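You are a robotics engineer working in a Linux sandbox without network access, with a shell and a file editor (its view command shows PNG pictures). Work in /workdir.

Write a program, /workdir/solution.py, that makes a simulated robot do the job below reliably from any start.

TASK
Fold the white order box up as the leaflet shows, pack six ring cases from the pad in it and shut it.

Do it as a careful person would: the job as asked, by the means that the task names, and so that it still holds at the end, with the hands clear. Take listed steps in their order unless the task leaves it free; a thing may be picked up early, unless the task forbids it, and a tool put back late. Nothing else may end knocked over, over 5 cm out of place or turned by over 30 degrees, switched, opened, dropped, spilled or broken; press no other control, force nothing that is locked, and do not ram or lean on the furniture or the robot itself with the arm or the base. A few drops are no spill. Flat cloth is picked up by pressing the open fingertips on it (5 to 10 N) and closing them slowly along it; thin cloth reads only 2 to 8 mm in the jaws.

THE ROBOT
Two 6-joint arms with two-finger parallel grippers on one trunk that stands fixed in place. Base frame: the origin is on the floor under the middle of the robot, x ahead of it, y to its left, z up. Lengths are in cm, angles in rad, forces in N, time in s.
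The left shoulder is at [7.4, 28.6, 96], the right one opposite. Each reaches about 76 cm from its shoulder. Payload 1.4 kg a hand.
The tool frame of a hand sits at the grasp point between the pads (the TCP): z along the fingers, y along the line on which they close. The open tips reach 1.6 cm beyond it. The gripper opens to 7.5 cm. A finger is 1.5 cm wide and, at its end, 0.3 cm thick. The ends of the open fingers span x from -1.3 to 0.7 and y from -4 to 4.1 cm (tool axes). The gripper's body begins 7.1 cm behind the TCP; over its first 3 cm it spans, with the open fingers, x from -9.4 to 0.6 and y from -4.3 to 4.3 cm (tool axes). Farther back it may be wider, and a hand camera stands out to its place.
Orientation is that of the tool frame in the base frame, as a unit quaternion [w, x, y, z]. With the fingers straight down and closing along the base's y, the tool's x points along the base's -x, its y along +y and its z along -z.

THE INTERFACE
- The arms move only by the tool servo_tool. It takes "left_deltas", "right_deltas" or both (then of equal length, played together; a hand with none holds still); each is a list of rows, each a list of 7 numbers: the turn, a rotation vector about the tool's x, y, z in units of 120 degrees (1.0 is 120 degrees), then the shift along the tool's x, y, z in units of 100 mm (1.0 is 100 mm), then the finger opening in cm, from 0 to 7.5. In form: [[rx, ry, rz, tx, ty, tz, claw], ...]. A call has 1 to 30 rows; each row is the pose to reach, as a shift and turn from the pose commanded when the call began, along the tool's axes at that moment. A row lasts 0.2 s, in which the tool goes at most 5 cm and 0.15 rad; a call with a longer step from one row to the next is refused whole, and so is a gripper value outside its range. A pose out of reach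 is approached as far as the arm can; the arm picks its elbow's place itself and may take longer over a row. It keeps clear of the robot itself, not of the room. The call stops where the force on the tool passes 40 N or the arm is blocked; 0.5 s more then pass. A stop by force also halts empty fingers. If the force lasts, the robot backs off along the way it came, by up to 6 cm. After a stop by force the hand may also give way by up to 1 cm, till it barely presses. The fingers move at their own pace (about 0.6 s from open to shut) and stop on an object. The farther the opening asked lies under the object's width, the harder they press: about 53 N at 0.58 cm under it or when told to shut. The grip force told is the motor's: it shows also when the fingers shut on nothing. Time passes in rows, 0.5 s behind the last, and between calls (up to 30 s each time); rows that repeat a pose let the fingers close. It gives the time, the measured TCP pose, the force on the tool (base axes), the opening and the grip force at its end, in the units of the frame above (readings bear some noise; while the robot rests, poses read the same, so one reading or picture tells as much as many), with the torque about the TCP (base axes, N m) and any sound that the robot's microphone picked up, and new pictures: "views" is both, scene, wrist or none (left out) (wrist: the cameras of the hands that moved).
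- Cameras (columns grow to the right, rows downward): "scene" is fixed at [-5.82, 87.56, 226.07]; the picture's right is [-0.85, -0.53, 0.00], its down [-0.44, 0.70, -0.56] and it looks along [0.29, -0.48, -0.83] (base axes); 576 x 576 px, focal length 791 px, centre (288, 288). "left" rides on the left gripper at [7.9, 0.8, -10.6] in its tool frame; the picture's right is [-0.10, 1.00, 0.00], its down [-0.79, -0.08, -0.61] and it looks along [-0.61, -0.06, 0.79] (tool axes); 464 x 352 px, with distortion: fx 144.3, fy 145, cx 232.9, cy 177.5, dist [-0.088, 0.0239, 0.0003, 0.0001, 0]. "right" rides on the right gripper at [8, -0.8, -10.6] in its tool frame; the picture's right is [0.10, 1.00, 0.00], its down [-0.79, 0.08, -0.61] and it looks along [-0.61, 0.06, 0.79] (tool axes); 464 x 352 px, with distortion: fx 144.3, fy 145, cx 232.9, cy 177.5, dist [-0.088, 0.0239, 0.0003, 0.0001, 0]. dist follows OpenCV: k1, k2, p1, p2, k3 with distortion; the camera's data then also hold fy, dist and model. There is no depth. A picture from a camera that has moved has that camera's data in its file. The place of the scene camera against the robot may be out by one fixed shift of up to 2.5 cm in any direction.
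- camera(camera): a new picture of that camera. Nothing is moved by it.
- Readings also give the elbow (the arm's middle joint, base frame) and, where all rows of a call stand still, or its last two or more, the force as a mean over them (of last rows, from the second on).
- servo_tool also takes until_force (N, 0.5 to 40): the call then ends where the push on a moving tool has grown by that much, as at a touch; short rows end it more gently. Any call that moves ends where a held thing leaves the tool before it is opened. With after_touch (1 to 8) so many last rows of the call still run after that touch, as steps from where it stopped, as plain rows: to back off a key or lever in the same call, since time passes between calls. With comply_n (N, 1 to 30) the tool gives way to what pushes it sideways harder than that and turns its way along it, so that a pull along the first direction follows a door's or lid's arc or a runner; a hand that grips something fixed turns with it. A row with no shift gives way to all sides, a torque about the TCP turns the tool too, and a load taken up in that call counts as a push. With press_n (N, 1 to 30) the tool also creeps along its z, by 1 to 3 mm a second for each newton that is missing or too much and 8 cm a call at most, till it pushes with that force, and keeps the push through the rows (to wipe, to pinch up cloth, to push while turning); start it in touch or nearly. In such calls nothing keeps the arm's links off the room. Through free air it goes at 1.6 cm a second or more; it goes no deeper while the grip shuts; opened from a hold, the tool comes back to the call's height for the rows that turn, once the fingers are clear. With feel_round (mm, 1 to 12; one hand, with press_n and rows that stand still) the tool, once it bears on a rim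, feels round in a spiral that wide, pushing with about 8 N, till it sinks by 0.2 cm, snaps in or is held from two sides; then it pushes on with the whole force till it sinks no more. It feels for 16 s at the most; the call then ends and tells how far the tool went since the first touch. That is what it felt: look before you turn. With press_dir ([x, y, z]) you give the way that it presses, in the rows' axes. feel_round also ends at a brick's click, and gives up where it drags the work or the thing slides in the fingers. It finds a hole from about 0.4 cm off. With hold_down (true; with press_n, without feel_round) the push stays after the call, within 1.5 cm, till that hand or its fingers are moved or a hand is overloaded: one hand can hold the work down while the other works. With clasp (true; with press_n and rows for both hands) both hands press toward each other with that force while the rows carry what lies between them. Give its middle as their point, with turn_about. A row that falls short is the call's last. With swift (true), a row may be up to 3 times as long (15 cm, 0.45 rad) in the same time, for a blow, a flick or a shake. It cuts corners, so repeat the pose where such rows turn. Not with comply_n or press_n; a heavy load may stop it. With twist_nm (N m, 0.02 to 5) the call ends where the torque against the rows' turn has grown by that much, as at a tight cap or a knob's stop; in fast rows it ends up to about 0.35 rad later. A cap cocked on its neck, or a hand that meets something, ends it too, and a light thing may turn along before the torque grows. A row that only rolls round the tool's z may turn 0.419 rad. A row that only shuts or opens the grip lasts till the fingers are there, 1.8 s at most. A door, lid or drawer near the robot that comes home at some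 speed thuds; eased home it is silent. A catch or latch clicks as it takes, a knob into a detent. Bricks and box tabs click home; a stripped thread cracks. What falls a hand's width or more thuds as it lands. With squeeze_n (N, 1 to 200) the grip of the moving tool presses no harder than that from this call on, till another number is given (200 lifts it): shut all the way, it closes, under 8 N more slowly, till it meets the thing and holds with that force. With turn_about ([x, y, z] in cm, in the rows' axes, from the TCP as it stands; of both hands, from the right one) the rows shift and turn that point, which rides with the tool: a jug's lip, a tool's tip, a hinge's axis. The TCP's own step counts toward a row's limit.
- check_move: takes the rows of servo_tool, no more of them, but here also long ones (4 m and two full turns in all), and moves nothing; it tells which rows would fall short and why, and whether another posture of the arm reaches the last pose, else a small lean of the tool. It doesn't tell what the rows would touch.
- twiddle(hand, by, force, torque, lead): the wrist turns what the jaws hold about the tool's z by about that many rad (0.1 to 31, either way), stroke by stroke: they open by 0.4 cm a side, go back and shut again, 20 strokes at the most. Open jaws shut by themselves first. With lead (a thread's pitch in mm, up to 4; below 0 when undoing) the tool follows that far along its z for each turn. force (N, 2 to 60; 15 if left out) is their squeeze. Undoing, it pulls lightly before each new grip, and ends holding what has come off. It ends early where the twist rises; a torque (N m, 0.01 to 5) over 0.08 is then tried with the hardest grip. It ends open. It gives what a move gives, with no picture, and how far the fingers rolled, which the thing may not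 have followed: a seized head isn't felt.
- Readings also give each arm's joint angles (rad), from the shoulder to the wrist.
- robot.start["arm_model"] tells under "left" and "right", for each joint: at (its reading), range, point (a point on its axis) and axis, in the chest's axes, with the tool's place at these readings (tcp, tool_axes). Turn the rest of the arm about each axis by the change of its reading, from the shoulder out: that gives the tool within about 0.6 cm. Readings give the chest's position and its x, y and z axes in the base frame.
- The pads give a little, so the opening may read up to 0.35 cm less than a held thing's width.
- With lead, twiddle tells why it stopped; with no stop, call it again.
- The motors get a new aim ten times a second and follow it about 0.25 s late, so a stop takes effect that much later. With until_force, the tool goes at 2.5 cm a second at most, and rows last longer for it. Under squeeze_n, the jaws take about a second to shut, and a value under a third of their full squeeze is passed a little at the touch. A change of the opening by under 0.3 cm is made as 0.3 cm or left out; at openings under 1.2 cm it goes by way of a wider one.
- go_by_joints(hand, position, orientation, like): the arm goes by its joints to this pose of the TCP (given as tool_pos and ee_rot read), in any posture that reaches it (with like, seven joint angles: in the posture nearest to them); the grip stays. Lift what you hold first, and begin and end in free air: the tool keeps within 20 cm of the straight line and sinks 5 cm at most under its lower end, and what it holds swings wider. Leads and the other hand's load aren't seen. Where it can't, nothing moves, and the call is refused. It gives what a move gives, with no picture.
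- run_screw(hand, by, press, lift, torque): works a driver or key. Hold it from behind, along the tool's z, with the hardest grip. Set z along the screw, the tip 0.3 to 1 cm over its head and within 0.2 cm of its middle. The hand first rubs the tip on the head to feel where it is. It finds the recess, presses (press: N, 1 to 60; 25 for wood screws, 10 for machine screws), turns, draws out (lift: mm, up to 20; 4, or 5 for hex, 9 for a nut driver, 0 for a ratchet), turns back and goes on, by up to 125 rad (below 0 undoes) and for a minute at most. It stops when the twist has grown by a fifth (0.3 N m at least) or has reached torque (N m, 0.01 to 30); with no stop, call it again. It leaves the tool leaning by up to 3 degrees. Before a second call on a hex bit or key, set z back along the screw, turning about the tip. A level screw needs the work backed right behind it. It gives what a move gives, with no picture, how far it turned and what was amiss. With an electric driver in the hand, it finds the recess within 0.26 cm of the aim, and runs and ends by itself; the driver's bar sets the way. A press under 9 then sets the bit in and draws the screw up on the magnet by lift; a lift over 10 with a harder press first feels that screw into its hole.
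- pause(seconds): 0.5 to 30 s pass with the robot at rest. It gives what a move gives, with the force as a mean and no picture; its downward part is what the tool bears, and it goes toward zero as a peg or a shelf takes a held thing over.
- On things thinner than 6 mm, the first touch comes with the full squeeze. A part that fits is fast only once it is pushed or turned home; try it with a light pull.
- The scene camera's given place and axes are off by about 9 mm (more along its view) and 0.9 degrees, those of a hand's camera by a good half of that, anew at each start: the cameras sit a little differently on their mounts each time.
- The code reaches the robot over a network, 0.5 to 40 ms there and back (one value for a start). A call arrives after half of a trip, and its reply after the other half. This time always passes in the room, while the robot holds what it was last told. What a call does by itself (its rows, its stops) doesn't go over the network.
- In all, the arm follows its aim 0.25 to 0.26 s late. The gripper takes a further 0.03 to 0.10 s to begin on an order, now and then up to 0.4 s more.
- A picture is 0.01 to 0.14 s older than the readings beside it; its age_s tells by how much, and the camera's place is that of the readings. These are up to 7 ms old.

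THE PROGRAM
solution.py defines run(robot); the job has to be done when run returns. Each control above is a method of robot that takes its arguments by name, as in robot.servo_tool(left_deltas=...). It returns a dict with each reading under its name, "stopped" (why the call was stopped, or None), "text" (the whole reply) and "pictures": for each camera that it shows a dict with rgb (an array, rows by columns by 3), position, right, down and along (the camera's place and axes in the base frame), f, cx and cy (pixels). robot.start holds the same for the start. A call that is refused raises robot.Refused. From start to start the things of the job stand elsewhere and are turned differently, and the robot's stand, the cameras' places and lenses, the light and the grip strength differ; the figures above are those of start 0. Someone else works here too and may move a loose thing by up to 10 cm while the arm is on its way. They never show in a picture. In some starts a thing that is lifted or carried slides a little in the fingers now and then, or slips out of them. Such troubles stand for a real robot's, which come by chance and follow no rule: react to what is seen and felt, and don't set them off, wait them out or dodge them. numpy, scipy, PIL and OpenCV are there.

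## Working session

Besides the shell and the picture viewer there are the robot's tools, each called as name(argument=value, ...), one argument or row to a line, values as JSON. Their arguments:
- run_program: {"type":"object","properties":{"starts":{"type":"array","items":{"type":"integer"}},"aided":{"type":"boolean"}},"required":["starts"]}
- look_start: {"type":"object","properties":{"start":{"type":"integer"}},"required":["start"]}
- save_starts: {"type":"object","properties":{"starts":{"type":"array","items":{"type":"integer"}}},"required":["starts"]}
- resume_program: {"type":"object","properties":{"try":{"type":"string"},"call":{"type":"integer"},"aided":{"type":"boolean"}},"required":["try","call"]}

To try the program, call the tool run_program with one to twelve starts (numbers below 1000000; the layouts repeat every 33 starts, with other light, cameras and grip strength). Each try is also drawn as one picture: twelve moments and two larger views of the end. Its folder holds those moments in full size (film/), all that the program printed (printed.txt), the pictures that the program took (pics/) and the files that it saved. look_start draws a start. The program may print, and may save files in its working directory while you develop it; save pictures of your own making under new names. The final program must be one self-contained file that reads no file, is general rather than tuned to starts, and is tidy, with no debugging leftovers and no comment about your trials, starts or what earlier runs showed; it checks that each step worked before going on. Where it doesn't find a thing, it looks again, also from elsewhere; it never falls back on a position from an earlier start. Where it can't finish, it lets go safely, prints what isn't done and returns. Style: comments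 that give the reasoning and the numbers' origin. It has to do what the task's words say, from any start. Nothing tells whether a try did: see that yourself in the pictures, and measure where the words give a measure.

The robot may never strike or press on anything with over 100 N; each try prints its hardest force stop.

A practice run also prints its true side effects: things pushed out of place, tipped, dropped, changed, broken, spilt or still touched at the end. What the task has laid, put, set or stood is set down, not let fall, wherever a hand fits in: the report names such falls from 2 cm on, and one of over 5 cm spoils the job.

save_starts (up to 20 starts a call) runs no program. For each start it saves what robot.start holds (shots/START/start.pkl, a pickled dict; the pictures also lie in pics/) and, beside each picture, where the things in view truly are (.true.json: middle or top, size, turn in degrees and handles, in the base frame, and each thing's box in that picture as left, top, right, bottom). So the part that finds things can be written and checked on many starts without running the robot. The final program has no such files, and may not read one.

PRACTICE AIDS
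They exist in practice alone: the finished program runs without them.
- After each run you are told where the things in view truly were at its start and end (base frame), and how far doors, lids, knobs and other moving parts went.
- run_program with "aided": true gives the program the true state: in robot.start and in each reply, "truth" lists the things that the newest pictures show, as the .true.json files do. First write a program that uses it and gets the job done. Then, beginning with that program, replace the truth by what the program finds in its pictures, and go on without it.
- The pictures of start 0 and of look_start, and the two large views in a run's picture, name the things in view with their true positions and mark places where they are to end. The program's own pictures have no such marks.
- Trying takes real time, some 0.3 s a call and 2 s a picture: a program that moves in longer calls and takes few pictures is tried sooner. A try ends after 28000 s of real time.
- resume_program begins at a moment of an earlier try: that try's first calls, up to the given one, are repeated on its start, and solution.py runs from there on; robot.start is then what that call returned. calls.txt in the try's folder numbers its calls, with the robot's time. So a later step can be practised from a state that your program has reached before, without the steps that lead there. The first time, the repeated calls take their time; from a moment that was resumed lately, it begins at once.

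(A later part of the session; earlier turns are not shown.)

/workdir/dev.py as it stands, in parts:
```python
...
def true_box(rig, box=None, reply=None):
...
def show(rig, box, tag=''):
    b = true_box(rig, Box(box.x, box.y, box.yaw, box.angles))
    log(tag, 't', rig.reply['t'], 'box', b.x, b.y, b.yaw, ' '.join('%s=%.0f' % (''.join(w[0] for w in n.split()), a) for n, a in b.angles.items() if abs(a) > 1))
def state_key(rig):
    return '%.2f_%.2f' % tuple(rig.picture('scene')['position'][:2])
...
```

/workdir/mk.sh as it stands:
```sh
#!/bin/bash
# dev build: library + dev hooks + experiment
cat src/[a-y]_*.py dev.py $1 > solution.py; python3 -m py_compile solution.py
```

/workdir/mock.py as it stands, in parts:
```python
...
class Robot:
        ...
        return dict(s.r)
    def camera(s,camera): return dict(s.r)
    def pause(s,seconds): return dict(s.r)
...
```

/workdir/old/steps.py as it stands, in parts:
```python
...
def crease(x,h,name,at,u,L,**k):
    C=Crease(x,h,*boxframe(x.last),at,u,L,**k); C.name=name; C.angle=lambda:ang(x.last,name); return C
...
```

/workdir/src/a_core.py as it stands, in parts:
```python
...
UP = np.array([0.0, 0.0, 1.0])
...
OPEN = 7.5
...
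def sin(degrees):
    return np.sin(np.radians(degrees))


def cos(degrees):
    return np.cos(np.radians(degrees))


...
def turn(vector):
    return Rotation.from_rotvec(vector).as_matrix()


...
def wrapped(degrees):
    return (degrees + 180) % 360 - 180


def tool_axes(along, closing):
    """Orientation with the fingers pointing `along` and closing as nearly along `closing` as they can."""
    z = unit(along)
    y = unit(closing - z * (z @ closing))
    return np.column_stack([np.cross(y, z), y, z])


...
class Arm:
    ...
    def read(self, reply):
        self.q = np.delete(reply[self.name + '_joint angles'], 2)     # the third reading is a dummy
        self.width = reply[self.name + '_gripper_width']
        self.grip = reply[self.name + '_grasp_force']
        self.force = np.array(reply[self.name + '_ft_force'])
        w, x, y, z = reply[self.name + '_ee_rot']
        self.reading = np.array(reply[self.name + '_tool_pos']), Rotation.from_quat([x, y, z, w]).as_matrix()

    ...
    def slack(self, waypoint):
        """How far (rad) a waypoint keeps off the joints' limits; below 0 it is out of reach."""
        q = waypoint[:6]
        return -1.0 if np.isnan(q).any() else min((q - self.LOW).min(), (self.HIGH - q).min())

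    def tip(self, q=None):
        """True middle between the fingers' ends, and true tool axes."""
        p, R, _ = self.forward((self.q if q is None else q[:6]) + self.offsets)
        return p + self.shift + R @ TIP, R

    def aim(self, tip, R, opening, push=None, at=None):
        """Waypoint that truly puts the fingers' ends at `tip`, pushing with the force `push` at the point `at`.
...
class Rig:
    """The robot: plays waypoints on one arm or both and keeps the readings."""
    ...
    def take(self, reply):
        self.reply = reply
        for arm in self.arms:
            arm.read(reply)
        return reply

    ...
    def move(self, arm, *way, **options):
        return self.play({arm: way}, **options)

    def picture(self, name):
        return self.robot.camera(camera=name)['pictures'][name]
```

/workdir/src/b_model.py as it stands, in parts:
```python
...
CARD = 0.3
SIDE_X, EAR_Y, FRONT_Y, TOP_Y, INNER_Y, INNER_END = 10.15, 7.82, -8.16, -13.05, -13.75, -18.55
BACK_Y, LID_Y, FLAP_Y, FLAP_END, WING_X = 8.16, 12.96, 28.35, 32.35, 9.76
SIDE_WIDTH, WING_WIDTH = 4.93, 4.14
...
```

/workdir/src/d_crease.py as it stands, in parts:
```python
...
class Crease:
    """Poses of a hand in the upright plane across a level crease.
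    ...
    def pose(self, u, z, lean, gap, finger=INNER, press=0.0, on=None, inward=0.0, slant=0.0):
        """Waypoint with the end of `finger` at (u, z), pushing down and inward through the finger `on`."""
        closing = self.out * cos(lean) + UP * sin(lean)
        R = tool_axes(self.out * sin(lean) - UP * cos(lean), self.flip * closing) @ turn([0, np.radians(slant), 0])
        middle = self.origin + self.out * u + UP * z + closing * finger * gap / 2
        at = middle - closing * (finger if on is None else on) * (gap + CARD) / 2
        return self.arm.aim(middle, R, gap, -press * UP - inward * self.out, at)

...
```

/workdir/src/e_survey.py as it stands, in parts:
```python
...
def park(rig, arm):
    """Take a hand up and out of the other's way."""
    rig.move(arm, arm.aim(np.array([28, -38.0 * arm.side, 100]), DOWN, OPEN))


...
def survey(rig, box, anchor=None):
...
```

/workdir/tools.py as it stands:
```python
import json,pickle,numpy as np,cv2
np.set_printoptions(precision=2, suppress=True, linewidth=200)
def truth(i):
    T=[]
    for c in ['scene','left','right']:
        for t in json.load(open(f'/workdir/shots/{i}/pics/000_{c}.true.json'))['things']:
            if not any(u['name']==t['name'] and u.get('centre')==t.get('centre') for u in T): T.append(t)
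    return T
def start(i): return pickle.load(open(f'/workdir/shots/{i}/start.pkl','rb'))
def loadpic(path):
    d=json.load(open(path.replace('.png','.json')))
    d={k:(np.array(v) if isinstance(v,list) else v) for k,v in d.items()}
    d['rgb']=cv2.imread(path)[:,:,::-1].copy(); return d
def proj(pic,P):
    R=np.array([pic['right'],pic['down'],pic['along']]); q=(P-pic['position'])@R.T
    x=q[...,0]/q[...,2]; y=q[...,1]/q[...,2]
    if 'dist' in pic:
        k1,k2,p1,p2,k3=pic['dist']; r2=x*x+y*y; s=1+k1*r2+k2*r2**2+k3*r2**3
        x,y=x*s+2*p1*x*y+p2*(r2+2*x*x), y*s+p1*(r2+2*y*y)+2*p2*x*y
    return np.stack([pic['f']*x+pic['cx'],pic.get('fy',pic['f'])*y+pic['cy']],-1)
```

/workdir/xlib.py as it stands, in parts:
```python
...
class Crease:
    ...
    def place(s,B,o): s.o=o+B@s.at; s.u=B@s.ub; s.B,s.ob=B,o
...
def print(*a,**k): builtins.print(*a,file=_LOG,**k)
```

View /workdir/tmp/a.png

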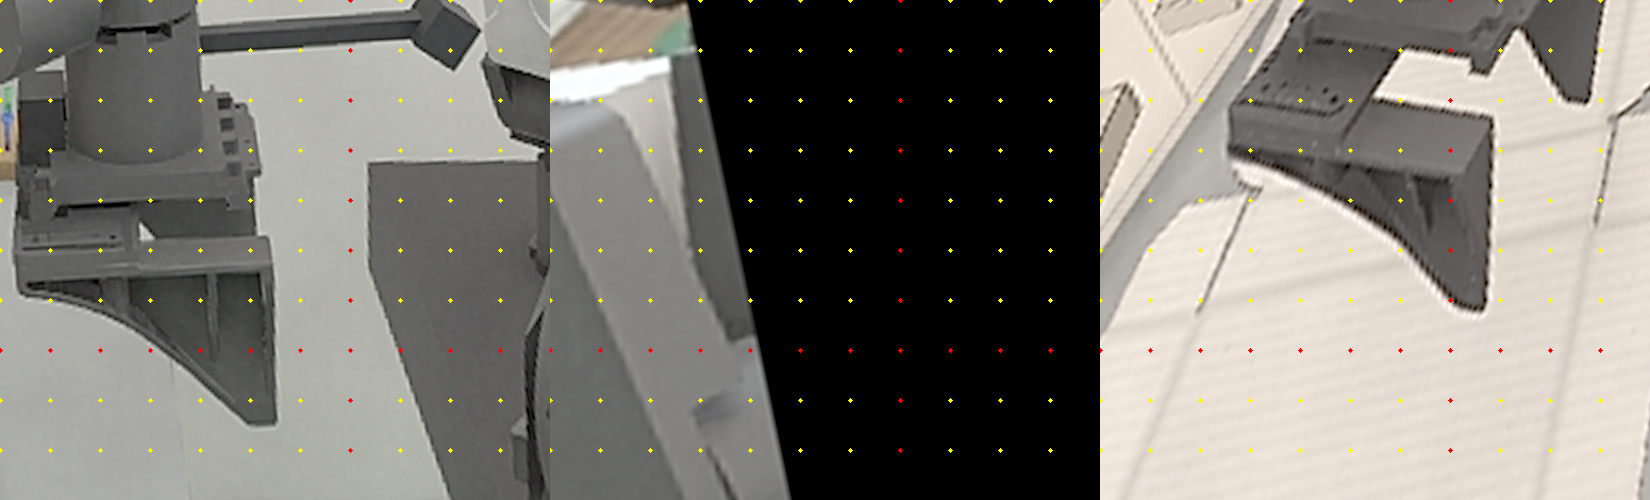

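```bash
cd /workdir
python3 - <<'E'
import sys; sys.path.insert(0,'/workdir')
from tools import *
L={}
for i in range(33):
    T=truth(i); g=lambda n:next((t for t in T if t['name']==n),None)
    b=g('white order box'); pad=g('pad'); cs=[t for t in T if t['name']=='ring case']
    ref=None
    for n,off in (('pink mould half',(0,0)),('yellow mould half',(-13,0)),('mould clamp',(-8,15)),('fittings board',(0,32.5)),('perforated flask',(-13,-107))):
        if g(n): ref=np.array(g(n)['centre'][:2])+off; break
    s=start(i); pic={k:(np.array(v) if isinstance(v,list) else v) for k,v in s['pictures']['scene'].items()}
    xs=np.arange(5,50,.25); ys=np.arange(-30,60,1.); X,Y=np.meshgrid(xs,ys); uv=proj(pic,np.stack([X,Y,X*0+75],-1)).astype(np.float32)
    im=cv2.remap(pic['rgb'],uv[...,0],uv[...,1],cv2.INTER_LINEAR).astype(float); gr=(im[...,1]>1.25*im[...,0])&(im[...,1]>1.2*im[...,2])&(im[...,1]>70)
    e=(gr[:,:-4]&~gr[:,4:]&(im[:,4:,0]>90)).sum(0); edge=xs[np.argmax(e)]+.5
    if pad: pc,py=pad['centre'][:2],pad['yaw']
    else: pc,py=np.mean([c['centre'][:2] for c in cs],0).round(1),np.median([c['yaw'] for c in cs])
    print(i,'box',b and b['centre'][:2],b and b['yaw'],'pad',list(map(float,pc)),py,len(cs),'' if pad else '~','ref',ref,'edge',edge)
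print(g('ring case'))
E
```

```text
0 box [51.7, 14.9] 22.0 pad [56.5, -26.4] 131.0 6 ~ ref [ 47.5 -45. ] edge 35.0
1 box [43.7, 18.3] -11.0 pad [34.4, -14.6] -28.0 6  ref [ 32.5 -35. ] edge 18.0
2 box [48.9, 20.7] 40.0 pad [46.0, -17.1] 154.0 6  ref [ 42.5 -45. ] edge 29.75
3 box [53.7, 19.2] 19.0 pad [50.6, -18.0] 123.0 6 ~ ref [ 42.5 -40. ] edge 28.5
4 box [47.7, 14.3] 18.0 pad [48.1, -20.1] -37.0 6  ref [ 42.5 -40. ] edge 28.75
5 box [42.0, 21.0] 7.0 pad [50.7, -14.0] 46.0 6  ref [ 37.5 -40. ] edge 22.75
6 box [43.8, 23.0] -12.0 pad [44.3, -6.2] 82.0 6 ~ ref [ 32.5 -30. ] edge 5.5
7 box [41.9, 16.0] -8.0 pad [48.1, -19.0] 104.0 6 ~ ref None edge 29.75
8 box [38.3, 5.5] -14.0 pad [39.4, -28.7] 39.0 6  ref None edge 5.5
9 box [41.2, 10.5] -13.0 pad [38.5, -24.5] 174.0 6  ref [ 37.5 -45. ] edge 21.75
10 box [49.3, 23.0] 36.0 pad [48.0, -14.0] -13.0 6 ~ ref None edge 33.5
11 box [46.7, 11.7] 11.0 pad [43.2, -23.5] -18.0 6  ref None edge 26.75
12 box [51.4, 8.5] 10.0 pad [53.2, -24.0] -116.0 6 ~ ref [ 42.5 -45. ] edge 27.5
13 box [49.3, 8.0] 1.0 pad [51.9, -28.0] 167.0 6  ref None edge 26.75
14 box [47.5, 34.2] -14.0 pad [49.6, -6.4] 53.0 6 ~ ref [ 42.5 -35. ] edge 5.5
15 box [47.4, 26.8] 7.0 pad [51.2, -9.5] 143.0 6 ~ ref None edge 27.5
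16 box [43.8, 14.2] -15.0 pad [44.2, -19.4] 11.0 6 ~ ref [ 42.5 -40. ] edge 31.0
17 box [51.0, 13.5] -172.0 pad [52.4, -33.6] -93.0 6 ~ ref [ 42.5 -50. ] edge 31.5
18 box [46.9, 17.0] 26.0 pad [50.1, -23.3] 133.0 6 ~ ref [ 42.5 -45. ] edge 30.5
19 box [38.9, 27.6] -16.0 pad [41.0, -15.7] 165.0 6  ref [ 32.5 -40. ] edge 17.25
20 box [44.5, 17.7] -12.0 pad [57.8, -13.7] 45.0 6 ~ ref [ 42.5 -40. ] edge 30.0
21 box [45.3, 12.1] 25.0 pad [54.2, -23.5] -91.0 6 ~ ref None edge 27.5
22 box [36.9, 17.6] -1.0 pad [40.1, -16.6] 59.0 6  ref [ 32.5 -40. ] edge 19.25
23 box [42.6, 5.2] 20.0 pad [52.0, -26.3] -165.0 6  ref None edge 22.25
24 box [32.6, 19.7] 18.0 pad [45.8, -15.4] -167.0 6 ~ ref None edge 19.25
25 box [41.2, 8.0] 13.0 pad [46.5, -21.6] 89.0 6 ~ ref [ 37.5 -45. ] edge 24.5
26 box [45.1, 12.9] -13.0 pad [50.6, -17.3] 110.0 6 ~ ref None edge 25.5
27 box [48.9, 23.2] -17.0 pad [54.2, -16.0] 49.0 6 ~ ref None edge 33.0
28 box [47.5, 6.0] 22.0 pad [54.2, -24.4] 91.0 6 ~ ref [ 42.5 -40. ] edge 27.5
29 box [50.3, 25.1] 16.0 pad [54.1, -7.7] 67.0 6 ~ ref None edge 32.25
30 box [46.6, 16.0] 19.0 pad [51.4, -25.0] -42.0 6  ref [ 42.5 -45. ] edge 26.25
31 box [40.8, 15.2] 35.0 pad [44.2, -15.6] 105.0 6  ref [ 37.5 -35. ] edge 22.0
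32 box [39.9, 22.5] 18.0 pad [40.5, -6.5] 112.0 6  ref [ 37.5 -30. ] edge 5.5
{'name': 'ring case', 'centre': [42.0, -10.2, 76.9], 'size': [4.0, 4.0, 2.6], 'yaw': 117.0, 'tilt': 0, 'foot_top_z': [75.6, 78.2], 'box': [331, 182, 350, 202]}
```

```bash
cd /workdir
cat > lib.py <<'E'
import sys, importlib.util, glob, os, numpy as np
sys.path.insert(0,'/workdir')
import tools
src=''.join(open(f).read() for f in sorted(glob.glob('/workdir/src/[a-y]_*.py')))
exec(src)
def log(*a): print(*a)
class FakeRobot:
    def __init__(s,i=0): s.start=tools.start(i)
E
cat > tmp/t10.py <<'E'
exec(open('/workdir/lib.py').read())
rig=Rig(FakeRobot()); arm=rig.left
def maxlean(out,x,y):
    best=-1
    for f in(1,-1):
        c=Crease(arm,np.array([x,y,75.]),np.array([*out,0.]),4.9,f)
        if min(arm.slack(c.pose(0,z,-1,6.1,press=p,inward=p/7)) for z,p in((.3,21),(6,0)))<.02: continue
        m=0
        for a in range(5,61,5):
            if arm.slack(c.pose(-3.5*sin(a),3.5*cos(a),a,0))>.02 and arm.slack(c.pose(-4.6,.3,min(a,30),4,press=16))>.02: m=a
            else: break
        best=max(best,m)
    return best
for n,out in(('near',(-1,0)),('far',(1,0)),('flap',(0,1))):
    print(n,'  y=',*['%3d'%y for y in range(-5,65,5)])
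    for x in range(24,60,3): print('x=%d    '%x,*['%3d'%maxlean(out,x,y) for y in range(-5,65,5)])
E
python3 tmp/t10.py
```

```text
near   y=  -5   0   5  10  15  20  25  30  35  40  45  50  55  60
x=24      30  35  40  45  50  55  55  55  55  55  50  45  40  35
x=27      25  30  35  40  45  50  50  50  50  50  45  40  35  30
x=30      20  25  30  35  40  45  45  45  45  45  40  35  30  25
x=33      10  20  25  30  35  40  40  40  40  40  35  30  25  20
x=36       5  15  20  25  35  35  35  35  35  35  35  25  20  15
x=39       0  10  15  20  30  30  30  30  30  30  30  20  15  10
x=42       0   0  10  20  25  25  25  25  25  25  25  20  10   0
x=45      -1   0   5  15  20  20  20  20  20  20  20  15   5   0
x=48      -1   0   0  10  15  15  15  15  15  15  15  10   0   0
x=51      -1  -1   0   5   5  10  10  10  10  10   5   5   0  -1
x=54      -1  -1   0   0   0   5   5   5   5   5   0   0   0  -1
x=57      -1  -1   0   0   0   0   0   0   0   0   0   0   0  -1
far   y=  -5   0   5  10  15  20  25  30  35  40  45  50  55  60
x=24      60  60  60  60  60  60  20  10  20  60  60  60  60  60
x=27      60  60  60  60  60  60  25  15  25  60  60  60  60  60
x=30      60  60  60  60  60  60  35  20  35  60  60  60  60  60
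x=33      60  60  60  60  60  60  40  35  40  60  60  60  60  60
x=36      60  60  60  60  60  60  50  40  50  60  60  60  60  60
x=39      -1  60  60  60  60  60  55  50  55  60  60  60  60  60
x=42      -1  60  60  60  60  60  55  55  55  60  60  60  60  60
x=45      -1  -1  60  60  60  60  60  55  60  60  60  60  60  -1
x=48      -1  -1   0  60  60  60  60  60  60  60  60  60   0  -1
x=51      -1  -1  -1  60  60  60  60  60  60  60  60  60  -1  -1
x=54      -1  -1  -1  -1  -1  60  60  60  60  60  -1  -1  -1  -1
x=57      -1  -1  -1  -1  -1  -1  -1  -1  -1  -1  -1  -1  -1  -1
flap   y=  -5   0   5  10  15  20  25  30  35  40  45  50  55  60
x=24      25  30  35  45  50  60  60  60  60  60  60  60  60  60
x=27      20  25  35  40  50  60  60  60  60  60  60  60  60  60
x=30      15  25  30  40  50  55  60  60  60  60  60  60  60  60
x=33      10  20  30  35  45  55  60  60  60  60  60  60  60  60
x=36       5  15  25  35  40  50  60  60  60  60  60  60  60  60
x=39       0  10  20  30  40  45  55  60  60  60  60  60  60  60
x=42       0   5  15  25  35  45  50  60  60  60  60  60  60  -1
x=45      -1   0   5  15  30  35  45  55  60  60  60  60  60  -1
x=48      -1  -1   0   5  20  30  40  50  60  60  60  60  -1  -1
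x=51      -1  -1  -1   0   5  15  25  40  50  60  -1  -1  -1  -1
x=54      -1  -1  -1  -1  -1  -1   5  -1  -1  -1  -1  -1  -1  -1
x=57      -1  -1  -1  -1  -1  -1  -1  -1  -1  -1  -1  -1  -1  -1
```

```bash
cd /workdir
cat > src/d_crease.py <<'E'


# ------------------------------------------------------------------------------------------- creases

INNER, MIDDLE, OUTER = 1, 0, -1
DOWN = np.diag([-1.0, 1.0, -1.0])               # fingers down, the camera on the robot's side
CAMERA, CAMERA_AXIS = np.array([7.9, 0, -10.6]), np.array([-0.61, 0, 0.79])       # in tool axes

# name: middle of the crease, the way out along the flat panel, the panel's width, and the room along the crease
LEVEL_CREASES = {
    'left side': ((-SIDE_X, 0), (-1, 0), SIDE_WIDTH, 5), 'right side': ((SIDE_X, 0), (1, 0), SIDE_WIDTH, 5),
    'left lid wing': ((-WING_X, 22), (-1, 0), WING_WIDTH, 2), 'right lid wing': ((WING_X, 22), (1, 0), WING_WIDTH, 2),
    'lid flap': ((0, FLAP_Y), (0, 1), FLAP_END - FLAP_Y, 4),
    'front wall': ((0, FRONT_Y), (0, -1), FRONT_Y - INNER_END, 3)}


class Crease:
    """Poses of a hand in the upright plane across a level crease.

    u runs from the crease out along the flat panel, z up from the table. The fingers close in that plane.
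    A positive lean lifts the outer finger: the hand's body leans in over the box.
    """

    def __init__(self, arm, box, name, flip, along=0.0, slant=0.0):
        self.arm, self.box, self.name, self.flip, self.along, self.slant = arm, box, name, flip, along, slant
        self.middle, self.way_out, self.width, _ = LEVEL_CREASES[name]

    @property
    def out(self):
        return self.box.axes @ [*self.way_out, 0]

    @property
    def origin(self):
        return self.box.at(*self.middle) + self.along * np.cross(UP, self.out)

    @property
    def angle(self):
        return self.box.angles[self.name]

    def pose(self, u, z, lean, gap, finger=INNER, press=0.0, on=None, inward=0.0):
        """Waypoint with the end of `finger` at (u, z), pushing down and inward through the finger `on`."""
        out = self.out
        closing = out * cos(lean) + UP * sin(lean)
        R = tool_axes(out * sin(lean) - UP * cos(lean), self.flip * closing) @ turn([0, np.radians(self.slant), 0])
        middle = self.origin + out * u + UP * z + closing * finger * gap / 2
        at = middle - closing * (finger if on is None else on) * (gap + CARD) / 2
        return self.arm.aim(middle, R, gap, -press * UP - inward * out, at)

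    def now(self):
        """u and z of the inner finger's end, and the lean, as read."""
        middle, R = self.arm.tip()
        closing = self.flip * R[:, 1]
        inner = middle - closing * self.arm.width / 2 - self.origin
        return inner @ self.out, inner[2], np.degrees(np.arcsin(closing[2]))

    def hover(self):
        return self.pose(1, 9, 0, OPEN, MIDDLE)

    def most_lean(self, limit=40):
        """How far the hand can lean in over this crease; below 0 if it cannot work here at all."""
        if min(map(self.arm.slack, (self.hover(), self.pose(0, CARD, -1, 6, press=21, inward=3)))) < 0.02:
            return -1
        for lean in range(2, limit + 1, 2):
            if min(self.arm.slack(self.pose(-3.5 * sin(lean), 3.5 * cos(lean), lean, 0)),
                   self.arm.slack(self.pose(-4.5, CARD, min(lean, 30), 4, press=18))) < 0.02:
                return lean - 2
        return limit


def best_crease(arm, box, name):
    """The place along a crease, and the way round for the hand, that leave the arm the most freedom."""
    room = LEVEL_CREASES[name][3]
    options = [Crease(arm, box, name, flip, along) for flip in (1, -1) for along in (-room, 0, room)]
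    return max(options, key=lambda c: c.most_lean() + 10 * min(arm.slack(c.hover()), 0.3) - 0.1 * abs(c.along))


def lift(rig, c, lean=2.5, press=21.0):
    """Start a flat panel: pinch it between its edge and a fingertip pressed on it, and tip it up.

    The pinch is only as hard as the pressed fingertip's friction, hence the firm press and the push inward.
    """
    edge = c.width * cos(c.angle)
    wide, tight, top = edge + 1.2, edge - 0.5, min(c.most_lean(), 36)

    def astride(z, gap, share=0.0):
        tilt = lean - np.degrees(np.arcsin(CARD / gap))       # one finger stands on the card, one beside it
        return c.pose(edge + 0.9 - (wide - gap) / 2, z, tilt, gap, OUTER, share * press, 0.3, 3 * (share > 0))

    if rig.move(c.arm, *[astride(z, wide) for z in (2.5, 1.5, 1.5, 0.7, 0.1)],
                *[astride(0, wide, share) for share in (0.35, 0.7, 1, 1)], *[astride(0, tight, 1)] * 3):
        u, _, tilt = c.now()
        log('  lift g', c.arm.grip, u, tilt)
        hold = edge - c.arm.width               # from the crease to the inner finger

        def raised(angle, gap, force):
            return c.pose(u + hold * (cos(angle) - 1) - CARD / 2 * sin(angle),
                          hold * sin(angle) + CARD / 2 * (1 + cos(angle)), angle + tilt, gap, press=force)

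        rig.move(c.arm, *[raised(a, tight, press) for a in [*np.arange(1, top, 7), *[top] * 4]],
                 raised(top, tight + 1, press / 3), c.pose(u - 0.5, 1.2, top / 2, OPEN))
    rig.move(c.arm, c.pose(-1.5, 2.5, 0, OPEN), c.hover())


def clamp(rig, c):
    """Close the fingers on a raised panel so that it stands up between them. Gives the fingers' height."""
    L, angle = c.width, c.angle
    edge, bite = L * cos(angle), min(L * sin(angle), L - 1.3)
    middle = max(edge - 2.95, 0.5 * edge)       # the outer finger comes down 0.8 cm or more outside the edge
    if angle < 35:                              # a low edge needs the fingers right down on the table
        way = [c.pose(middle, z, -3, OPEN, MIDDLE) for z in (4, 1.5, 0.8, 0.2)]
        way += [c.pose(middle, CARD / 2, -3, OPEN, MIDDLE, press) for press in (3.5, 7, 10)]
        way += [c.pose(edge - gap, CARD, -2.3, gap, press=10, on=0.3) for gap in (6, 5)]
    else:
        way = [c.pose(middle, z, 0, OPEN, MIDDLE) for z in (5, 2.5, 1, 0.6)]
        way += [c.pose(edge + CARD / 2, 0.6, 0, gap, OUTER) for gap in (6, 5)]
    for gap in (4.4, 3.8, 3.2, 2.6, 2.1, 1.7, 1.3, 0.9, 0.6, 0.3):
        # The edge stays where it met the outer pad, so the hand rises as the panel does.
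        up = max(angle, np.degrees(np.arctan2(bite + CARD, gap - CARD)))
        way += [c.pose(L * cos(up) + CARD / 2, max(0, L * sin(up) - bite), 0, gap, OUTER, 5, INNER)]
    way += [c.pose(0, L - bite + 0.6, 0, 0)] * 3 + [c.pose(0, L - bite, 0, 0)]
    rig.move(c.arm, *way) or rig.move(c.arm, *way[-6:])
    return L - bite


def unclamp(rig, c, height):
    rig.move(c.arm, c.pose(0, height, 0, 0), *[c.pose(gap / 7, height, 0, gap, MIDDLE) for gap in (2, 4, 6, OPEN, OPEN)],
             c.hover())


def tilt(rig, c):
    """Stand a raised panel up in the jaws and lean it in past upright."""
    height, most = clamp(rig, c), c.most_lean()
    rig.move(c.arm, *[c.pose(-height * sin(a), height * cos(a), a, 0, press=a / 10)
                      for a in [*np.linspace(0, most, 6)[1:], *[most] * 3, *np.linspace(most, 0, 6)[1:]]])
    unclamp(rig, c, height)


def overbend(rig, c, top, press=18.0):
    """With one fingertip pressed on the card inside the crease, the other finger pushes the panel nearly flat."""
    L, most = c.width, min(c.most_lean(), 30)
    inside = min(L - 0.1, 6.9 - L * cos(c.angle))
    # The panel's edge must stay clear of the pressed finger.
    top = max(a for a in range(90, top + 1) if -L * cos(a) < inside - 0.1 + L * sin(a) * np.tan(np.radians(most)))

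    def pushing(angle):
        lean = most * np.clip((angle - 75) / 37, 0, 1)
        closing, normal = np.array([cos(lean), sin(lean)]), np.array([sin(angle), -cos(angle)])
        root = np.array([inside, -CARD / 2]) + CARD / 2 * normal
        if angle < 90 + lean:                   # the pad bears on the edge; later the fingertip bears on the face
            gap = (root + L * np.array([cos(angle), sin(angle)])) @ closing
        else:
            gap = root @ normal / (closing @ normal)
        return c.pose(-inside, CARD, lean, min(gap, OPEN), press=press)

    if rig.move(c.arm, *[c.pose(-inside, z, 0, OPEN) for z in (6, 3, 1.5, 0.9, CARD)],
                *[c.pose(-inside, CARD, 0, OPEN, press=share * press) for share in (0.4, 0.8)]):
        rig.move(c.arm, *[pushing(a) for a in [*np.arange(c.angle, top, 7), *[top] * 4]])
        log('  V', inside, top, most, c.now(), c.arm.width, c.arm.grip)
        rig.move(c.arm, *[c.pose(-inside, CARD, most, gap, press=press) for gap in (3, 4.5, 6)],
                 c.pose(-inside, CARD, 0.7 * most, 7, press=press / 2),
                 c.pose(-inside, 0.5, 0.4 * most, OPEN, press=press / 4), c.pose(-inside, 1.5, 0, OPEN))
    rig.move(c.arm, c.pose(0.7 - inside, 5, 0, OPEN), c.hover())


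def carry(rig, c, x, y, yaw):
    """Take the box by a side wall and slide it to a new place."""
    height, box = clamp(rig, c), c.box
    start, change = np.array([box.x, box.y, box.yaw]), np.array([x - box.x, y - box.y, wrapped(yaw - box.yaw)])
    way = []
    for share in np.r_[np.linspace(0, 1, 3 + int(max(abs(change * [1, 1, 0.4])))), 1, 1]:
        box.x, box.y, box.yaw = start + share * change
        way += [c.pose(0, height + 0.6, 0, 0)]  # raised a little, the card drags less
    rig.move(c.arm, *way)
    unclamp(rig, c, height)
E
cat >> dev.py <<'E'
DATA = []
def dev_look(rig, box, arm, tag=''):
    pic = rig.picture(arm.name)
    r = rig.take(rig.robot.camera(camera='scene'))
    true_box(rig, box)
    DATA.append((tag, arm.name, {k: v for k, v in r.items() if k not in ('text', 'pictures')}, pic, dict(box.angles), (box.x, box.y, box.yaw)))
    pickle.dump(DATA, open('data.pkl', 'wb'))
    show(rig, box, tag)
EDGES = {(51.7,14.9):35,(43.7,18.3):20,(48.9,20.7):30,(53.7,19.2):30,(47.7,14.3):30,(42.0,21.0):25,(43.8,23.0):20,(41.9,16.0):30,(38.3,5.5):25,(41.2,10.5):25,(49.3,23.0):35,(46.7,11.7):25,(51.4,8.5):30,(49.3,8.0):25,(47.5,34.2):30,(47.4,26.8):30,(43.8,14.2):30,(51.0,13.5):30,(46.9,17.0):30,(38.9,27.6):20,(44.5,17.7):30,(45.3,12.1):30,(36.9,17.6):20,(42.6,5.2):25,(32.6,19.7):20,(41.2,8.0):25,(45.1,12.9):25,(48.9,23.2):35,(47.5,6.0):30,(50.3,25.1):35,(46.6,16.0):30,(40.8,15.2):25,(39.9,22.5):25}
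def dev_pad(reply):
    C = np.array([t['centre'][:2] for t in reply['truth'] if t['name'] == 'ring case'])
    m = C.mean(0); v = np.linalg.svd(C - m)[2]
    return np.array([m + a * 12.5 * v[0] + b * 7.8 * v[1] for a, b in ((1, 1), (1, -1), (-1, -1), (-1, 1))])
def save_state(rig, **more):
    pickle.dump((state_key(rig), [(a.offsets, a.shift, a.mount) for a in rig.arms], more), open('state.pkl', 'wb'))
def load_state(rig):
    import glob
    key = state_key(rig)
    for f in sorted(glob.glob('/workdir/runs/*/state.pkl'))[::-1]:
        try: k, arms, *more = pickle.load(open(f, 'rb'))
        except Exception: continue
        if k == key:
            for a, v in zip(rig.arms, arms): a.offsets, a.shift, a.mount = v
            log('state from', f)
            return more[0] if more else {}
    log('no state')
E
cat > exp18.py <<'E'

def pad_limit(pad, x, half=15.5, room=4):
    P = np.concatenate([np.linspace(a, b, 30) for a, b in zip(pad, np.roll(pad, -1, 0))])
    P = P[abs(P[:, 0] - x) < half]
    return P[:, 1].max() + 18.85 + room if len(P) else -99

def fold(rig, box, name, goal, top):
    arm = rig.left
    for attempt in range(8):
        c = best_crease(arm, box, name)
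        rig.move(arm, c.hover())
        dev_look(rig, box, arm, '%s flip %d along %d lean %d' % (name, c.flip, c.along, c.most_lean()))
        if c.angle >= goal: return True
        if c.angle < 5: lift(rig, c)
        elif c.angle < 55: tilt(rig, c)
        else: overbend(rig, c, top)

def move_box(rig, box, x, y, yaw=0):
    arm = rig.left
    for attempt in range(6):
        if abs(box.x - x) < 1.2 and abs(box.y - y) < 1.2 and abs(wrapped(box.yaw - yaw)) < 4: return
        cs = [best_crease(arm, box, n) for n in ('left side', 'right side')]
        c = max(cs, key=lambda c: (c.most_lean() > 20 or (c.angle > 5 and c.most_lean() >= 0), c.origin[0] > 28, c.angle))
        rig.move(arm, c.hover())
        dev_look(rig, box, arm, 'move by %s flip %d to %.1f %.1f' % (c.name, c.flip, x, y))
        if c.angle < 5: lift(rig, c)
        else: carry(rig, c, x, y, yaw)
        dev_look(rig, box, arm, 'moved')

def run(robot):
    rig = Rig(robot); box = true_box(rig)
    edge = EDGES[box.x, box.y]; pad = dev_pad(robot.start)
    if load_state(rig) is None: survey(rig, box, np.array([box.x, box.y, box.yaw]))
    save_state(rig, edge=edge, pad=pad)
    park(rig, rig.right)
    x = max(41.5, edge + 11.5); y = max(14, pad_limit(pad, 41.5), pad_limit(pad, x))
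    move_box(rig, box, x, y)
    fold(rig, box, 'left side', 83, 163)
    move_box(rig, box, 41.5, y)
    fold(rig, box, 'right side', 83, 163)
    log('END calls')
E
./mk.sh exp18.py; python3 mock.py 0 && cat tmp/mock/log.txt | cut -c1-150 | head
```

```text
0 calls 113 t 234.3
state from /workdir/runs/041_start0/state.pkl
move by left side flip -1 to 46.5 14.0 t 3.4 box 51.7 14.9 22.0 
  lift g 0.0 1.21 0.54
moved t 11.1 box 51.7 14.9 22.0 
move by left side flip -1 to 46.5 14.0 t 11.8 box 51.7 14.9 22.0 
  lift g 0.0 1.21 0.54
moved t 19.5 box 51.7 14.9 22.0 
move by left side flip -1 to 46.5 14.0 t 20.2 box 51.7 14.9 22.0 
  lift g 0.0 1.21 0.54
moved t 27.9 box 51.7 14.9 22.0 
```

run_program(
  starts=[0,6,23,29],
  aided=true,
)

```text
start 0: the program crashed; ended at 4 s after 6 calls; force stops 0; side effects: none; picture: runs/042_start0/film.png
truly, at the start (base frame, cm): white order box middle [51.7, 14.9, 75.1], turned 22.0 degrees; ring case middle [52.5, -34.9, 76.9], turned 126.0 degrees; white order box inside top [51.6, 15.0, 75.3], turned 22.0 degrees; ring case middle [59.1, -29.5, 76.9], turned 134.0 degrees; ring case middle [65.6, -24.1, 76.9], turned 132.0 degrees; ring case middle [60.5, -17.9, 76.9], turned 125.0 degrees; ring case middle [47.4, -28.7, 76.9], turned 133.0 degrees; ring case middle [54.0, -23.3, 76.9], turned 130.0 degrees; white order box left side middle [40.0, 10.2, 75.1], turned to 0.0 degrees (shut 90.0, open 0.0); white order box left back ear middle [36.0, 20.0, 75.1], turned to 0.0 degrees (shut 90.0, open 0.0); white order box left front ear middle [44.0, 0.2, 75.1], turned to -0.0 degrees (shut 90.0, open 0.0); white order box left lid wing middle [33.1, 30.1, 75.1], turned to 0.0 degrees (shut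 90.0, open 0.0); white order box front wall middle [55.6, 5.0, 75.1], turned to -0.0 degrees (shut 90.0, open 0.0); white order box back wall middle [47.7, 24.7, 75.1], turned to -0.0 degrees (shut 90.0, open 0.0); pink mould half middle [47.5, -45.0, 75.8], turned -84.0 degrees; white order box wall top middle [56.7, 2.4, 75.1], turned to 0.0 degrees (shut 90.0, open 0.0)
truly, at the end (base frame, cm): white order box middle [51.7, 14.9, 75.1], turned 22.0 degrees; ring case middle [52.5, -34.9, 76.9], turned 126.0 degrees; white order box inside top [51.6, 15.0, 75.3], turned 22.0 degrees; ring case middle [59.1, -29.5, 76.9], turned 134.0 degrees; ring case middle [65.6, -24.1, 76.9], turned 132.0 degrees; ring case middle [60.5, -17.9, 76.9], turned 125.0 degrees; ring case middle [47.4, -28.7, 76.9], turned 133.0 degrees; ring case middle [54.0, -23.3, 76.9], turned 130.0 degrees; white order box left back ear middle [36.0, 20.0, 75.1], turned to 0.0 degrees (shut 90.0, open 0.0); white order box left side middle [40.0, 10.2, 75.1], turned to 0.0 degrees (shut 90.0, open 0.0); white order box back wall middle [47.7, 24.7, 75.1], turned to -0.0 degrees (shut 90.0, open 0.0); white order box left lid wing middle [33.1, 30.1, 75.1], turned to 0.0 degrees (shut 90.0, open 0.0); white order box left front ear middle [44.0, 0.2, 75.1], turned to -0.0 degrees (shut 90.0, open 0.0); white order box lid middle [43.9, 34.1, 75.1], turned to -0.0 degrees (shut 90.0, open 0.0); white order box front wall middle [55.6, 5.0, 75.1], turned to -0.0 degrees (shut 90.0, open 0.0); white order box wall top middle [56.7, 2.4, 75.1], turned to 0.0 degrees (shut 90.0, open 0.0)
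truly, parts that move: white order box left side turns from 90 (shut) to 0 (open) degrees: 0 at the start, 0 to 0 on the way, 0 at the end; white order box left back ear turns from 90 (shut) to 0 (open) degrees: 0 at the start, 0 to 0 on the way, 0 at the end; white order box left front ear turns from 90 (shut) to 0 (open) degrees: -0 at the start, -0 to -0 on the way, -0 at the end; white order box left lid wing turns from 90 (shut) to 0 (open) degrees: 0 at the start, 0 to 0 on the way, 0 at the end; white order box front wall turns from 90 (shut) to 0 (open) degrees: -0 at the start, -0 to -0 on the way, -0 at the end; white order box back wall turns from 90 (shut) to 0 (open) degrees: -0 at the start, -0 to -0 on the way, -0 at the end; white order box wall top turns from 90 (shut) to 0 (open) degrees: 0 at the start, 0 to 0 on the way, 0 at the end; white order box lid turns from 90 (shut) to 0 (open) degrees: -0 at the start, -0 to -0 on the way, -0 at the end
Traceback (most recent call last):
  File "solution.py", line 765, in run
    move_box(rig, box, x, y)
    ~~~~~~~~^^^^^^^^^^^^^^^^
  File "solution.py", line 753, in move_box
    dev_look(rig, box, arm, 'move by %s flip %d to %.1f %.1f' % (c.name, c.flip, x, y))
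    ~~~~~~~~^^^^^^^^^^^^^^^^^^^^^^^^^^^^^^^^^^^^^^^^^^^^^^^^^^^^^^^^^^^^^^^^^^^^^^^^^^^
  File "solution.py", line 706, in dev_look
    r = rig.take(rig.robot.camera(camera='scene'))
  File "solution.py", line 169, in take
    arm.read(reply)
    ~~~~~~~~^^^^^^^
  File "solution.py", line 84, in read
    self.q = np.delete(reply[self.name + '_joint angles'], 2)     # the third reading is a dummy
                       ~~~~~^^^^^^^^^^^^^^^^^^^^^^^^^^^^^
KeyError: 'left_joint angles'

start 6: the program crashed; ended at 4 s after 6 calls; force stops 0; side effects: none; picture: runs/042_start6/film.png
truly, at the start (base frame, cm): white order box middle [43.8, 23.0, 75.1], turned -12.0 degrees; ring case middle [35.3, -8.8, 76.9], turned 77.0 degrees; white order box inside top [43.8, 23.2, 75.3], turned -12.0 degrees; ring case middle [36.6, -0.9, 76.9], turned 84.0 degrees; ring case middle [45.0, -2.3, 76.9], turned 81.0 degrees; ring case middle [52.0, -11.6, 76.9], turned 83.0 degrees; ring case middle [53.3, -3.7, 76.9], turned 76.0 degrees; ring case middle [43.6, -10.2, 76.9], turned 85.0 degrees; locating pin middle [28.0, -58.5, 76.6], turned -90.0 degrees; mould clamp middle [40.5, -45.0, 78.8], turned -90.0 degrees; spacer middle [32.2, -59.5, 76.7], turned -90.0 degrees; thumb nut middle [36.7, -59.5, 77.0], turned -90.0 degrees; pink mould half middle [32.5, -30.0, 75.8], turned -84.0 degrees; locating pin middle [28.0, -62.5, 76.6], turned -90.0 degrees; white order box left front ear middle [29.3, 15.0, 75.1], turned to -0.0 degrees (shut 90.0, open 0.0); fittings board middle [32.5, -62.5, 75.6], turned -90.0 degrees
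truly, at the end (base frame, cm): white order box middle [43.8, 23.0, 75.1], turned -12.0 degrees; ring case middle [35.3, -8.8, 76.9], turned 77.0 degrees; white order box inside top [43.8, 23.2, 75.3], turned -12.0 degrees; ring case middle [36.6, -0.9, 76.9], turned 84.0 degrees; ring case middle [45.0, -2.3, 76.9], turned 81.0 degrees; ring case middle [52.0, -11.6, 76.9], turned 83.0 degrees; ring case middle [53.3, -3.7, 76.9], turned 76.0 degrees; ring case middle [43.6, -10.2, 76.9], turned 85.0 degrees; white order box left side middle [31.4, 25.5, 75.1], turned to 0.0 degrees (shut 90.0, open 0.0); white order box left front ear middle [29.3, 15.0, 75.1], turned to -0.0 degrees (shut 90.0, open 0.0); white order box left back ear middle [33.5, 35.9, 75.1], turned to 0.0 degrees (shut 90.0, open 0.0); white order box front wall middle [41.6, 12.6, 75.1], turned to -0.0 degrees (shut 90.0, open 0.0); white order box back wall middle [45.9, 33.4, 75.1], turned to -0.0 degrees (shut 90.0, open 0.0); white order box wall top middle [41.1, 9.9, 75.1], turned to 0.0 degrees (shut 90.0, open 0.0); white order box inner wall middle [40.5, 7.2, 75.1], turned to 0.0 degrees (shut 90.0, open 0.0); white order box left lid wing middle [36.6, 45.9, 75.1], turned to 0.0 degrees (shut 90.0, open 0.0)
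truly, parts that move: white order box left front ear turns from 90 (shut) to 0 (open) degrees: -0 at the start, -0 to -0 on the way, -0 at the end; white order box left side turns from 90 (shut) to 0 (open) degrees: 0 at the start, 0 to 0 on the way, 0 at the end; white order box front wall turns from 90 (shut) to 0 (open) degrees: -0 at the start, -0 to -0 on the way, -0 at the end; white order box wall top turns from 90 (shut) to 0 (open) degrees: 0 at the start, 0 to 0 on the way, 0 at the end; white order box inner wall turns from 90 (shut) to 0 (open) degrees: 0 at the start, 0 to 0 on the way, 0 at the end; white order box left back ear turns from 90 (shut) to 0 (open) degrees: 0 at the start, 0 to 0 on the way, 0 at the end; white order box back wall turns from 90 (shut) to 0 (open) degrees: -0 at the start, -0 to -0 on the way, -0 at the end; white order box left lid wing turns from 90 (shut) to 0 (open) degrees: 0 at the start, 0 to 0 on the way, 0 at the end
Traceback (most recent call last):
  File "solution.py", line 765, in run
    move_box(rig, box, x, y)
    ~~~~~~~~^^^^^^^^^^^^^^^^
  File "solution.py", line 753, in move_box
    dev_look(rig, box, arm, 'move by %s flip %d to %.1f %.1f' % (c.name, c.flip, x, y))
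    ~~~~~~~~^^^^^^^^^^^^^^^^^^^^^^^^^^^^^^^^^^^^^^^^^^^^^^^^^^^^^^^^^^^^^^^^^^^^^^^^^^^
  File "solution.py", line 706, in dev_look
    r = rig.take(rig.robot.camera(camera='scene'))
  File "solution.py", line 169, in take
    arm.read(reply)
    ~~~~~~~~^^^^^^^
  File "solution.py", line 84, in read
    self.q = np.delete(reply[self.name + '_joint angles'], 2)     # the third reading is a dummy
                       ~~~~~^^^^^^^^^^^^^^^^^^^^^^^^^^^^^
KeyError: 'left_joint angles'

start 23: the program crashed; ended at 4 s after 6 calls; force stops 0; side effects: none; picture: runs/042_start23/film.png
truly, at the start (base frame, cm): white order box middle [42.6, 5.2, 75.1], turned 20.0 degrees; ring case middle [45.8, -19.2, 76.9], turned -169.0 degrees; white order box inside top [42.6, 5.3, 75.3], turned 20.0 degrees; ring case middle [53.5, -17.1, 76.9], turned -162.0 degrees; ring case middle [58.1, -33.4, 76.9], turned -168.0 degrees; ring case middle [50.4, -35.6, 76.9], turned -161.0 degrees; ring case middle [48.1, -27.4, 76.9], turned -164.0 degrees; ring case middle [55.8, -25.2, 76.9], turned -160.0 degrees; white order box left side middle [30.8, 0.8, 75.1], turned to 0.0 degrees (shut 90.0, open 0.0); white order box left front ear middle [34.6, -9.3, 75.1], turned to -0.0 degrees (shut 90.0, open 0.0); white order box left back ear middle [27.1, 10.7, 75.1], turned to 0.0 degrees (shut 90.0, open 0.0); white order box front wall middle [46.3, -4.8, 75.1], turned to -0.0 degrees (shut 90.0, open 0.0); white order box back wall middle [38.9, 15.1, 75.1], turned to -0.0 degrees (shut 90.0, open 0.0); white order box wall top middle [47.3, -7.4, 75.1], turned to 0.0 degrees (shut 90.0, open 0.0); pad middle [52.0, -26.3, 75.3], turned -165.0 degrees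; white order box left lid wing middle [24.4, 20.8, 75.1], turned to 0.0 degrees (shut 90.0, open 0.0)
truly, at the end (base frame, cm): white order box middle [42.6, 5.2, 75.1], turned 20.0 degrees; ring case middle [45.8, -19.2, 76.9], turned -169.0 degrees; white order box inside top [42.6, 5.3, 75.3], turned 20.0 degrees; ring case middle [53.5, -17.1, 76.9], turned -162.0 degrees; ring case middle [58.1, -33.4, 76.9], turned -168.0 degrees; ring case middle [50.4, -35.6, 76.9], turned -161.0 degrees; ring case middle [48.1, -27.4, 76.9], turned -164.0 degrees; ring case middle [55.8, -25.2, 76.9], turned -160.0 degrees; white order box left back ear middle [27.1, 10.7, 75.1], turned to 0.0 degrees (shut 90.0, open 0.0); white order box left side middle [30.8, 0.8, 75.1], turned to 0.0 degrees (shut 90.0, open 0.0); white order box back wall middle [38.9, 15.1, 75.1], turned to -0.0 degrees (shut 90.0, open 0.0); white order box left lid wing middle [24.4, 20.8, 75.1], turned to 0.0 degrees (shut 90.0, open 0.0); white order box left front ear middle [34.6, -9.3, 75.1], turned to -0.0 degrees (shut 90.0, open 0.0); white order box lid middle [35.4, 24.6, 75.1], turned to -0.0 degrees (shut 90.0, open 0.0); white order box front wall middle [46.3, -4.8, 75.1], turned to -0.0 degrees (shut 90.0, open 0.0); white order box wall top middle [47.3, -7.4, 75.1], turned to 0.0 degrees (shut 90.0, open 0.0)
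truly, parts that move: white order box left side turns from 90 (shut) to 0 (open) degrees: 0 at the start, 0 to 0 on the way, 0 at the end; white order box left front ear turns from 90 (shut) to 0 (open) degrees: -0 at the start, -0 to -0 on the way, -0 at the end; white order box left back ear turns from 90 (shut) to 0 (open) degrees: 0 at the start, 0 to 0 on the way, 0 at the end; white order box front wall turns from 90 (shut) to 0 (open) degrees: -0 at the start, -0 to -0 on the way, -0 at the end; white order box back wall turns from 90 (shut) to 0 (open) degrees: -0 at the start, -0 to -0 on the way, -0 at the end; white order box wall top turns from 90 (shut) to 0 (open) degrees: 0 at the start, 0 to 0 on the way, 0 at the end; white order box left lid wing turns from 90 (shut) to 0 (open) degrees: 0 at the start, 0 to 0 on the way, 0 at the end; white order box lid turns from 90 (shut) to 0 (open) degrees: -0 at the start, -0 to -0 on the way, -0 at the end
Traceback (most recent call last):
  File "solution.py", line 765, in run
    move_box(rig, box, x, y)
    ~~~~~~~~^^^^^^^^^^^^^^^^
  File "solution.py", line 753, in move_box
    dev_look(rig, box, arm, 'move by %s flip %d to %.1f %.1f' % (c.name, c.flip, x, y))
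    ~~~~~~~~^^^^^^^^^^^^^^^^^^^^^^^^^^^^^^^^^^^^^^^^^^^^^^^^^^^^^^^^^^^^^^^^^^^^^^^^^^^
  File "solution.py", line 706, in dev_look
    r = rig.take(rig.robot.camera(camera='scene'))
  File "solution.py", line 169, in take
    arm.read(reply)
    ~~~~~~~~^^^^^^^
  File "solution.py", line 84, in read
    self.q = np.delete(reply[self.name + '_joint angles'], 2)     # the third reading is a dummy
                       ~~~~~^^^^^^^^^^^^^^^^^^^^^^^^^^^^^
KeyError: 'left_joint angles'

start 29: the program crashed; ended at 5 s after 6 calls; force stops 0; side effects: none; picture: runs/042_start29/film.png
truly, at the start (base frame, cm): white order box middle [50.3, 25.1, 75.1], turned 16.0 degrees; ring case middle [44.7, -7.8, 76.9], turned 62.0 degrees; white order box inside top [50.2, 25.2, 75.3], turned 16.0 degrees; ring case middle [55.8, -4.1, 76.9], turned 66.0 degrees; ring case middle [63.5, -7.6, 76.9], turned 61.0 degrees; ring case middle [60.2, -14.9, 76.9], turned 68.0 degrees; ring case middle [48.1, -0.5, 76.9], turned 69.0 degrees; ring case middle [52.5, -11.3, 76.9], turned 70.0 degrees; white order box left front ear middle [41.1, 11.3, 75.1], turned to -0.0 degrees (shut 90.0, open 0.0); white order box left side middle [38.1, 21.6, 75.1], turned to 0.0 degrees (shut 90.0, open 0.0); white order box left back ear middle [35.3, 31.8, 75.1], turned to 0.0 degrees (shut 90.0, open 0.0); locating pin middle [43.0, -58.5, 76.6], turned -90.0 degrees; white order box front wall middle [53.2, 14.8, 75.1], turned to -0.0 degrees (shut 90.0, open 0.0); white order box wall top middle [53.9, 12.1, 75.1], turned to 0.0 degrees (shut 90.0, open 0.0); white order box inner wall middle [54.7, 9.5, 75.1], turned to 0.0 degrees (shut 90.0, open 0.0); locating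 pin middle [43.0, -62.5, 76.6], turned -90.0 degrees
truly, at the end (base frame, cm): white order box middle [50.3, 25.1, 75.1], turned 16.0 degrees; ring case middle [44.7, -7.8, 76.9], turned 62.0 degrees; white order box inside top [50.2, 25.2, 75.3], turned 16.0 degrees; ring case middle [55.8, -4.1, 76.9], turned 66.0 degrees; ring case middle [63.5, -7.6, 76.9], turned 61.0 degrees; ring case middle [60.2, -14.9, 76.9], turned 68.0 degrees; ring case middle [48.1, -0.5, 76.9], turned 69.0 degrees; ring case middle [52.5, -11.3, 76.9], turned 70.0 degrees; white order box left side middle [38.1, 21.6, 75.1], turned to 0.0 degrees (shut 90.0, open 0.0); white order box left back ear middle [35.3, 31.8, 75.1], turned to 0.0 degrees (shut 90.0, open 0.0); white order box back wall middle [47.4, 35.3, 75.1], turned to -0.0 degrees (shut 90.0, open 0.0); white order box left front ear middle [41.1, 11.3, 75.1], turned to -0.0 degrees (shut 90.0, open 0.0); white order box left lid wing middle [33.4, 42.2, 75.1], turned to 0.0 degrees (shut 90.0, open 0.0); white order box front wall middle [53.2, 14.8, 75.1], turned to -0.0 degrees (shut 90.0, open 0.0); white order box lid middle [44.6, 45.0, 75.1], turned to -0.0 degrees (shut 90.0, open 0.0); white order box wall top middle [53.9, 12.1, 75.1], turned to 0.0 degrees (shut 90.0, open 0.0)
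truly, parts that move: white order box left front ear turns from 90 (shut) to 0 (open) degrees: -0 at the start, -0 to -0 on the way, -0 at the end; white order box left side turns from 90 (shut) to 0 (open) degrees: 0 at the start, 0 to 0 on the way, 0 at the end; white order box left back ear turns from 90 (shut) to 0 (open) degrees: 0 at the start, 0 to 0 on the way, 0 at the end; white order box front wall turns from 90 (shut) to 0 (open) degrees: -0 at the start, -0 to -0 on the way, -0 at the end; white order box wall top turns from 90 (shut) to 0 (open) degrees: 0 at the start, 0 to 0 on the way, 0 at the end; white order box inner wall turns from 90 (shut) to 0 (open) degrees: 0 at the start, 0 to 0 on the way, 0 at the end; white order box back wall turns from 90 (shut) to 0 (open) degrees: -0 at the start, -0 to -0 on the way, -0 at the end; white order box left lid wing turns from 90 (shut) to 0 (open) degrees: 0 at the start, 0 to 0 on the way, 0 at the end
Traceback (most recent call last):
  File "solution.py", line 765, in run
    move_box(rig, box, x, y)
    ~~~~~~~~^^^^^^^^^^^^^^^^
  File "solution.py", line 753, in move_box
    dev_look(rig, box, arm, 'move by %s flip %d to %.1f %.1f' % (c.name, c.flip, x, y))
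    ~~~~~~~~^^^^^^^^^^^^^^^^^^^^^^^^^^^^^^^^^^^^^^^^^^^^^^^^^^^^^^^^^^^^^^^^^^^^^^^^^^^
  File "solution.py", line 706, in dev_look
    r = rig.take(rig.robot.camera(camera='scene'))
  File "solution.py", line 169, in take
    arm.read(reply)
    ~~~~~~~~^^^^^^^
  File "solution.py", line 84, in read
    self.q = np.delete(reply[self.name + '_joint angles'], 2)     # the third reading is a dummy
                       ~~~~~^^^^^^^^^^^^^^^^^^^^^^^^^^^^^
KeyError: 'left_joint angles'
```

```bash
cd /workdir; for s in 0 6 23 29; do echo "== $s"; cut -c1-150 runs/042_start$s/log.txt; done
```

```text
== 0
state from /workdir/runs/041_start0/state.pkl
== 6
state from /workdir/runs/041_start6/state.pkl
== 23
state from /workdir/runs/041_start23/state.pkl
== 29
state from /workdir/runs/041_start29/state.pkl
```

```bash
cd /workdir && python3 - <<'E'
s=open('dev.py').read()
s=s.replace("""    r = rig.take(rig.robot.camera(camera='scene'))
    true_box(rig, box)
""","""    r = rig.reply = {**rig.reply, **rig.robot.camera(camera='scene')}
    true_box(rig, box)
""")
open('dev.py','w').write(s)
s=open('mock.py').read()
s=s.replace("def camera(s,camera): return dict(s.r)","def camera(s,camera): return {k:s.r[k] for k in('pictures','truth','text','stopped')}")
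open('mock.py','w').write(s)
E
./mk.sh exp18.py; python3 mock.py 0
```

```text
0 calls 113 t 234.3
```

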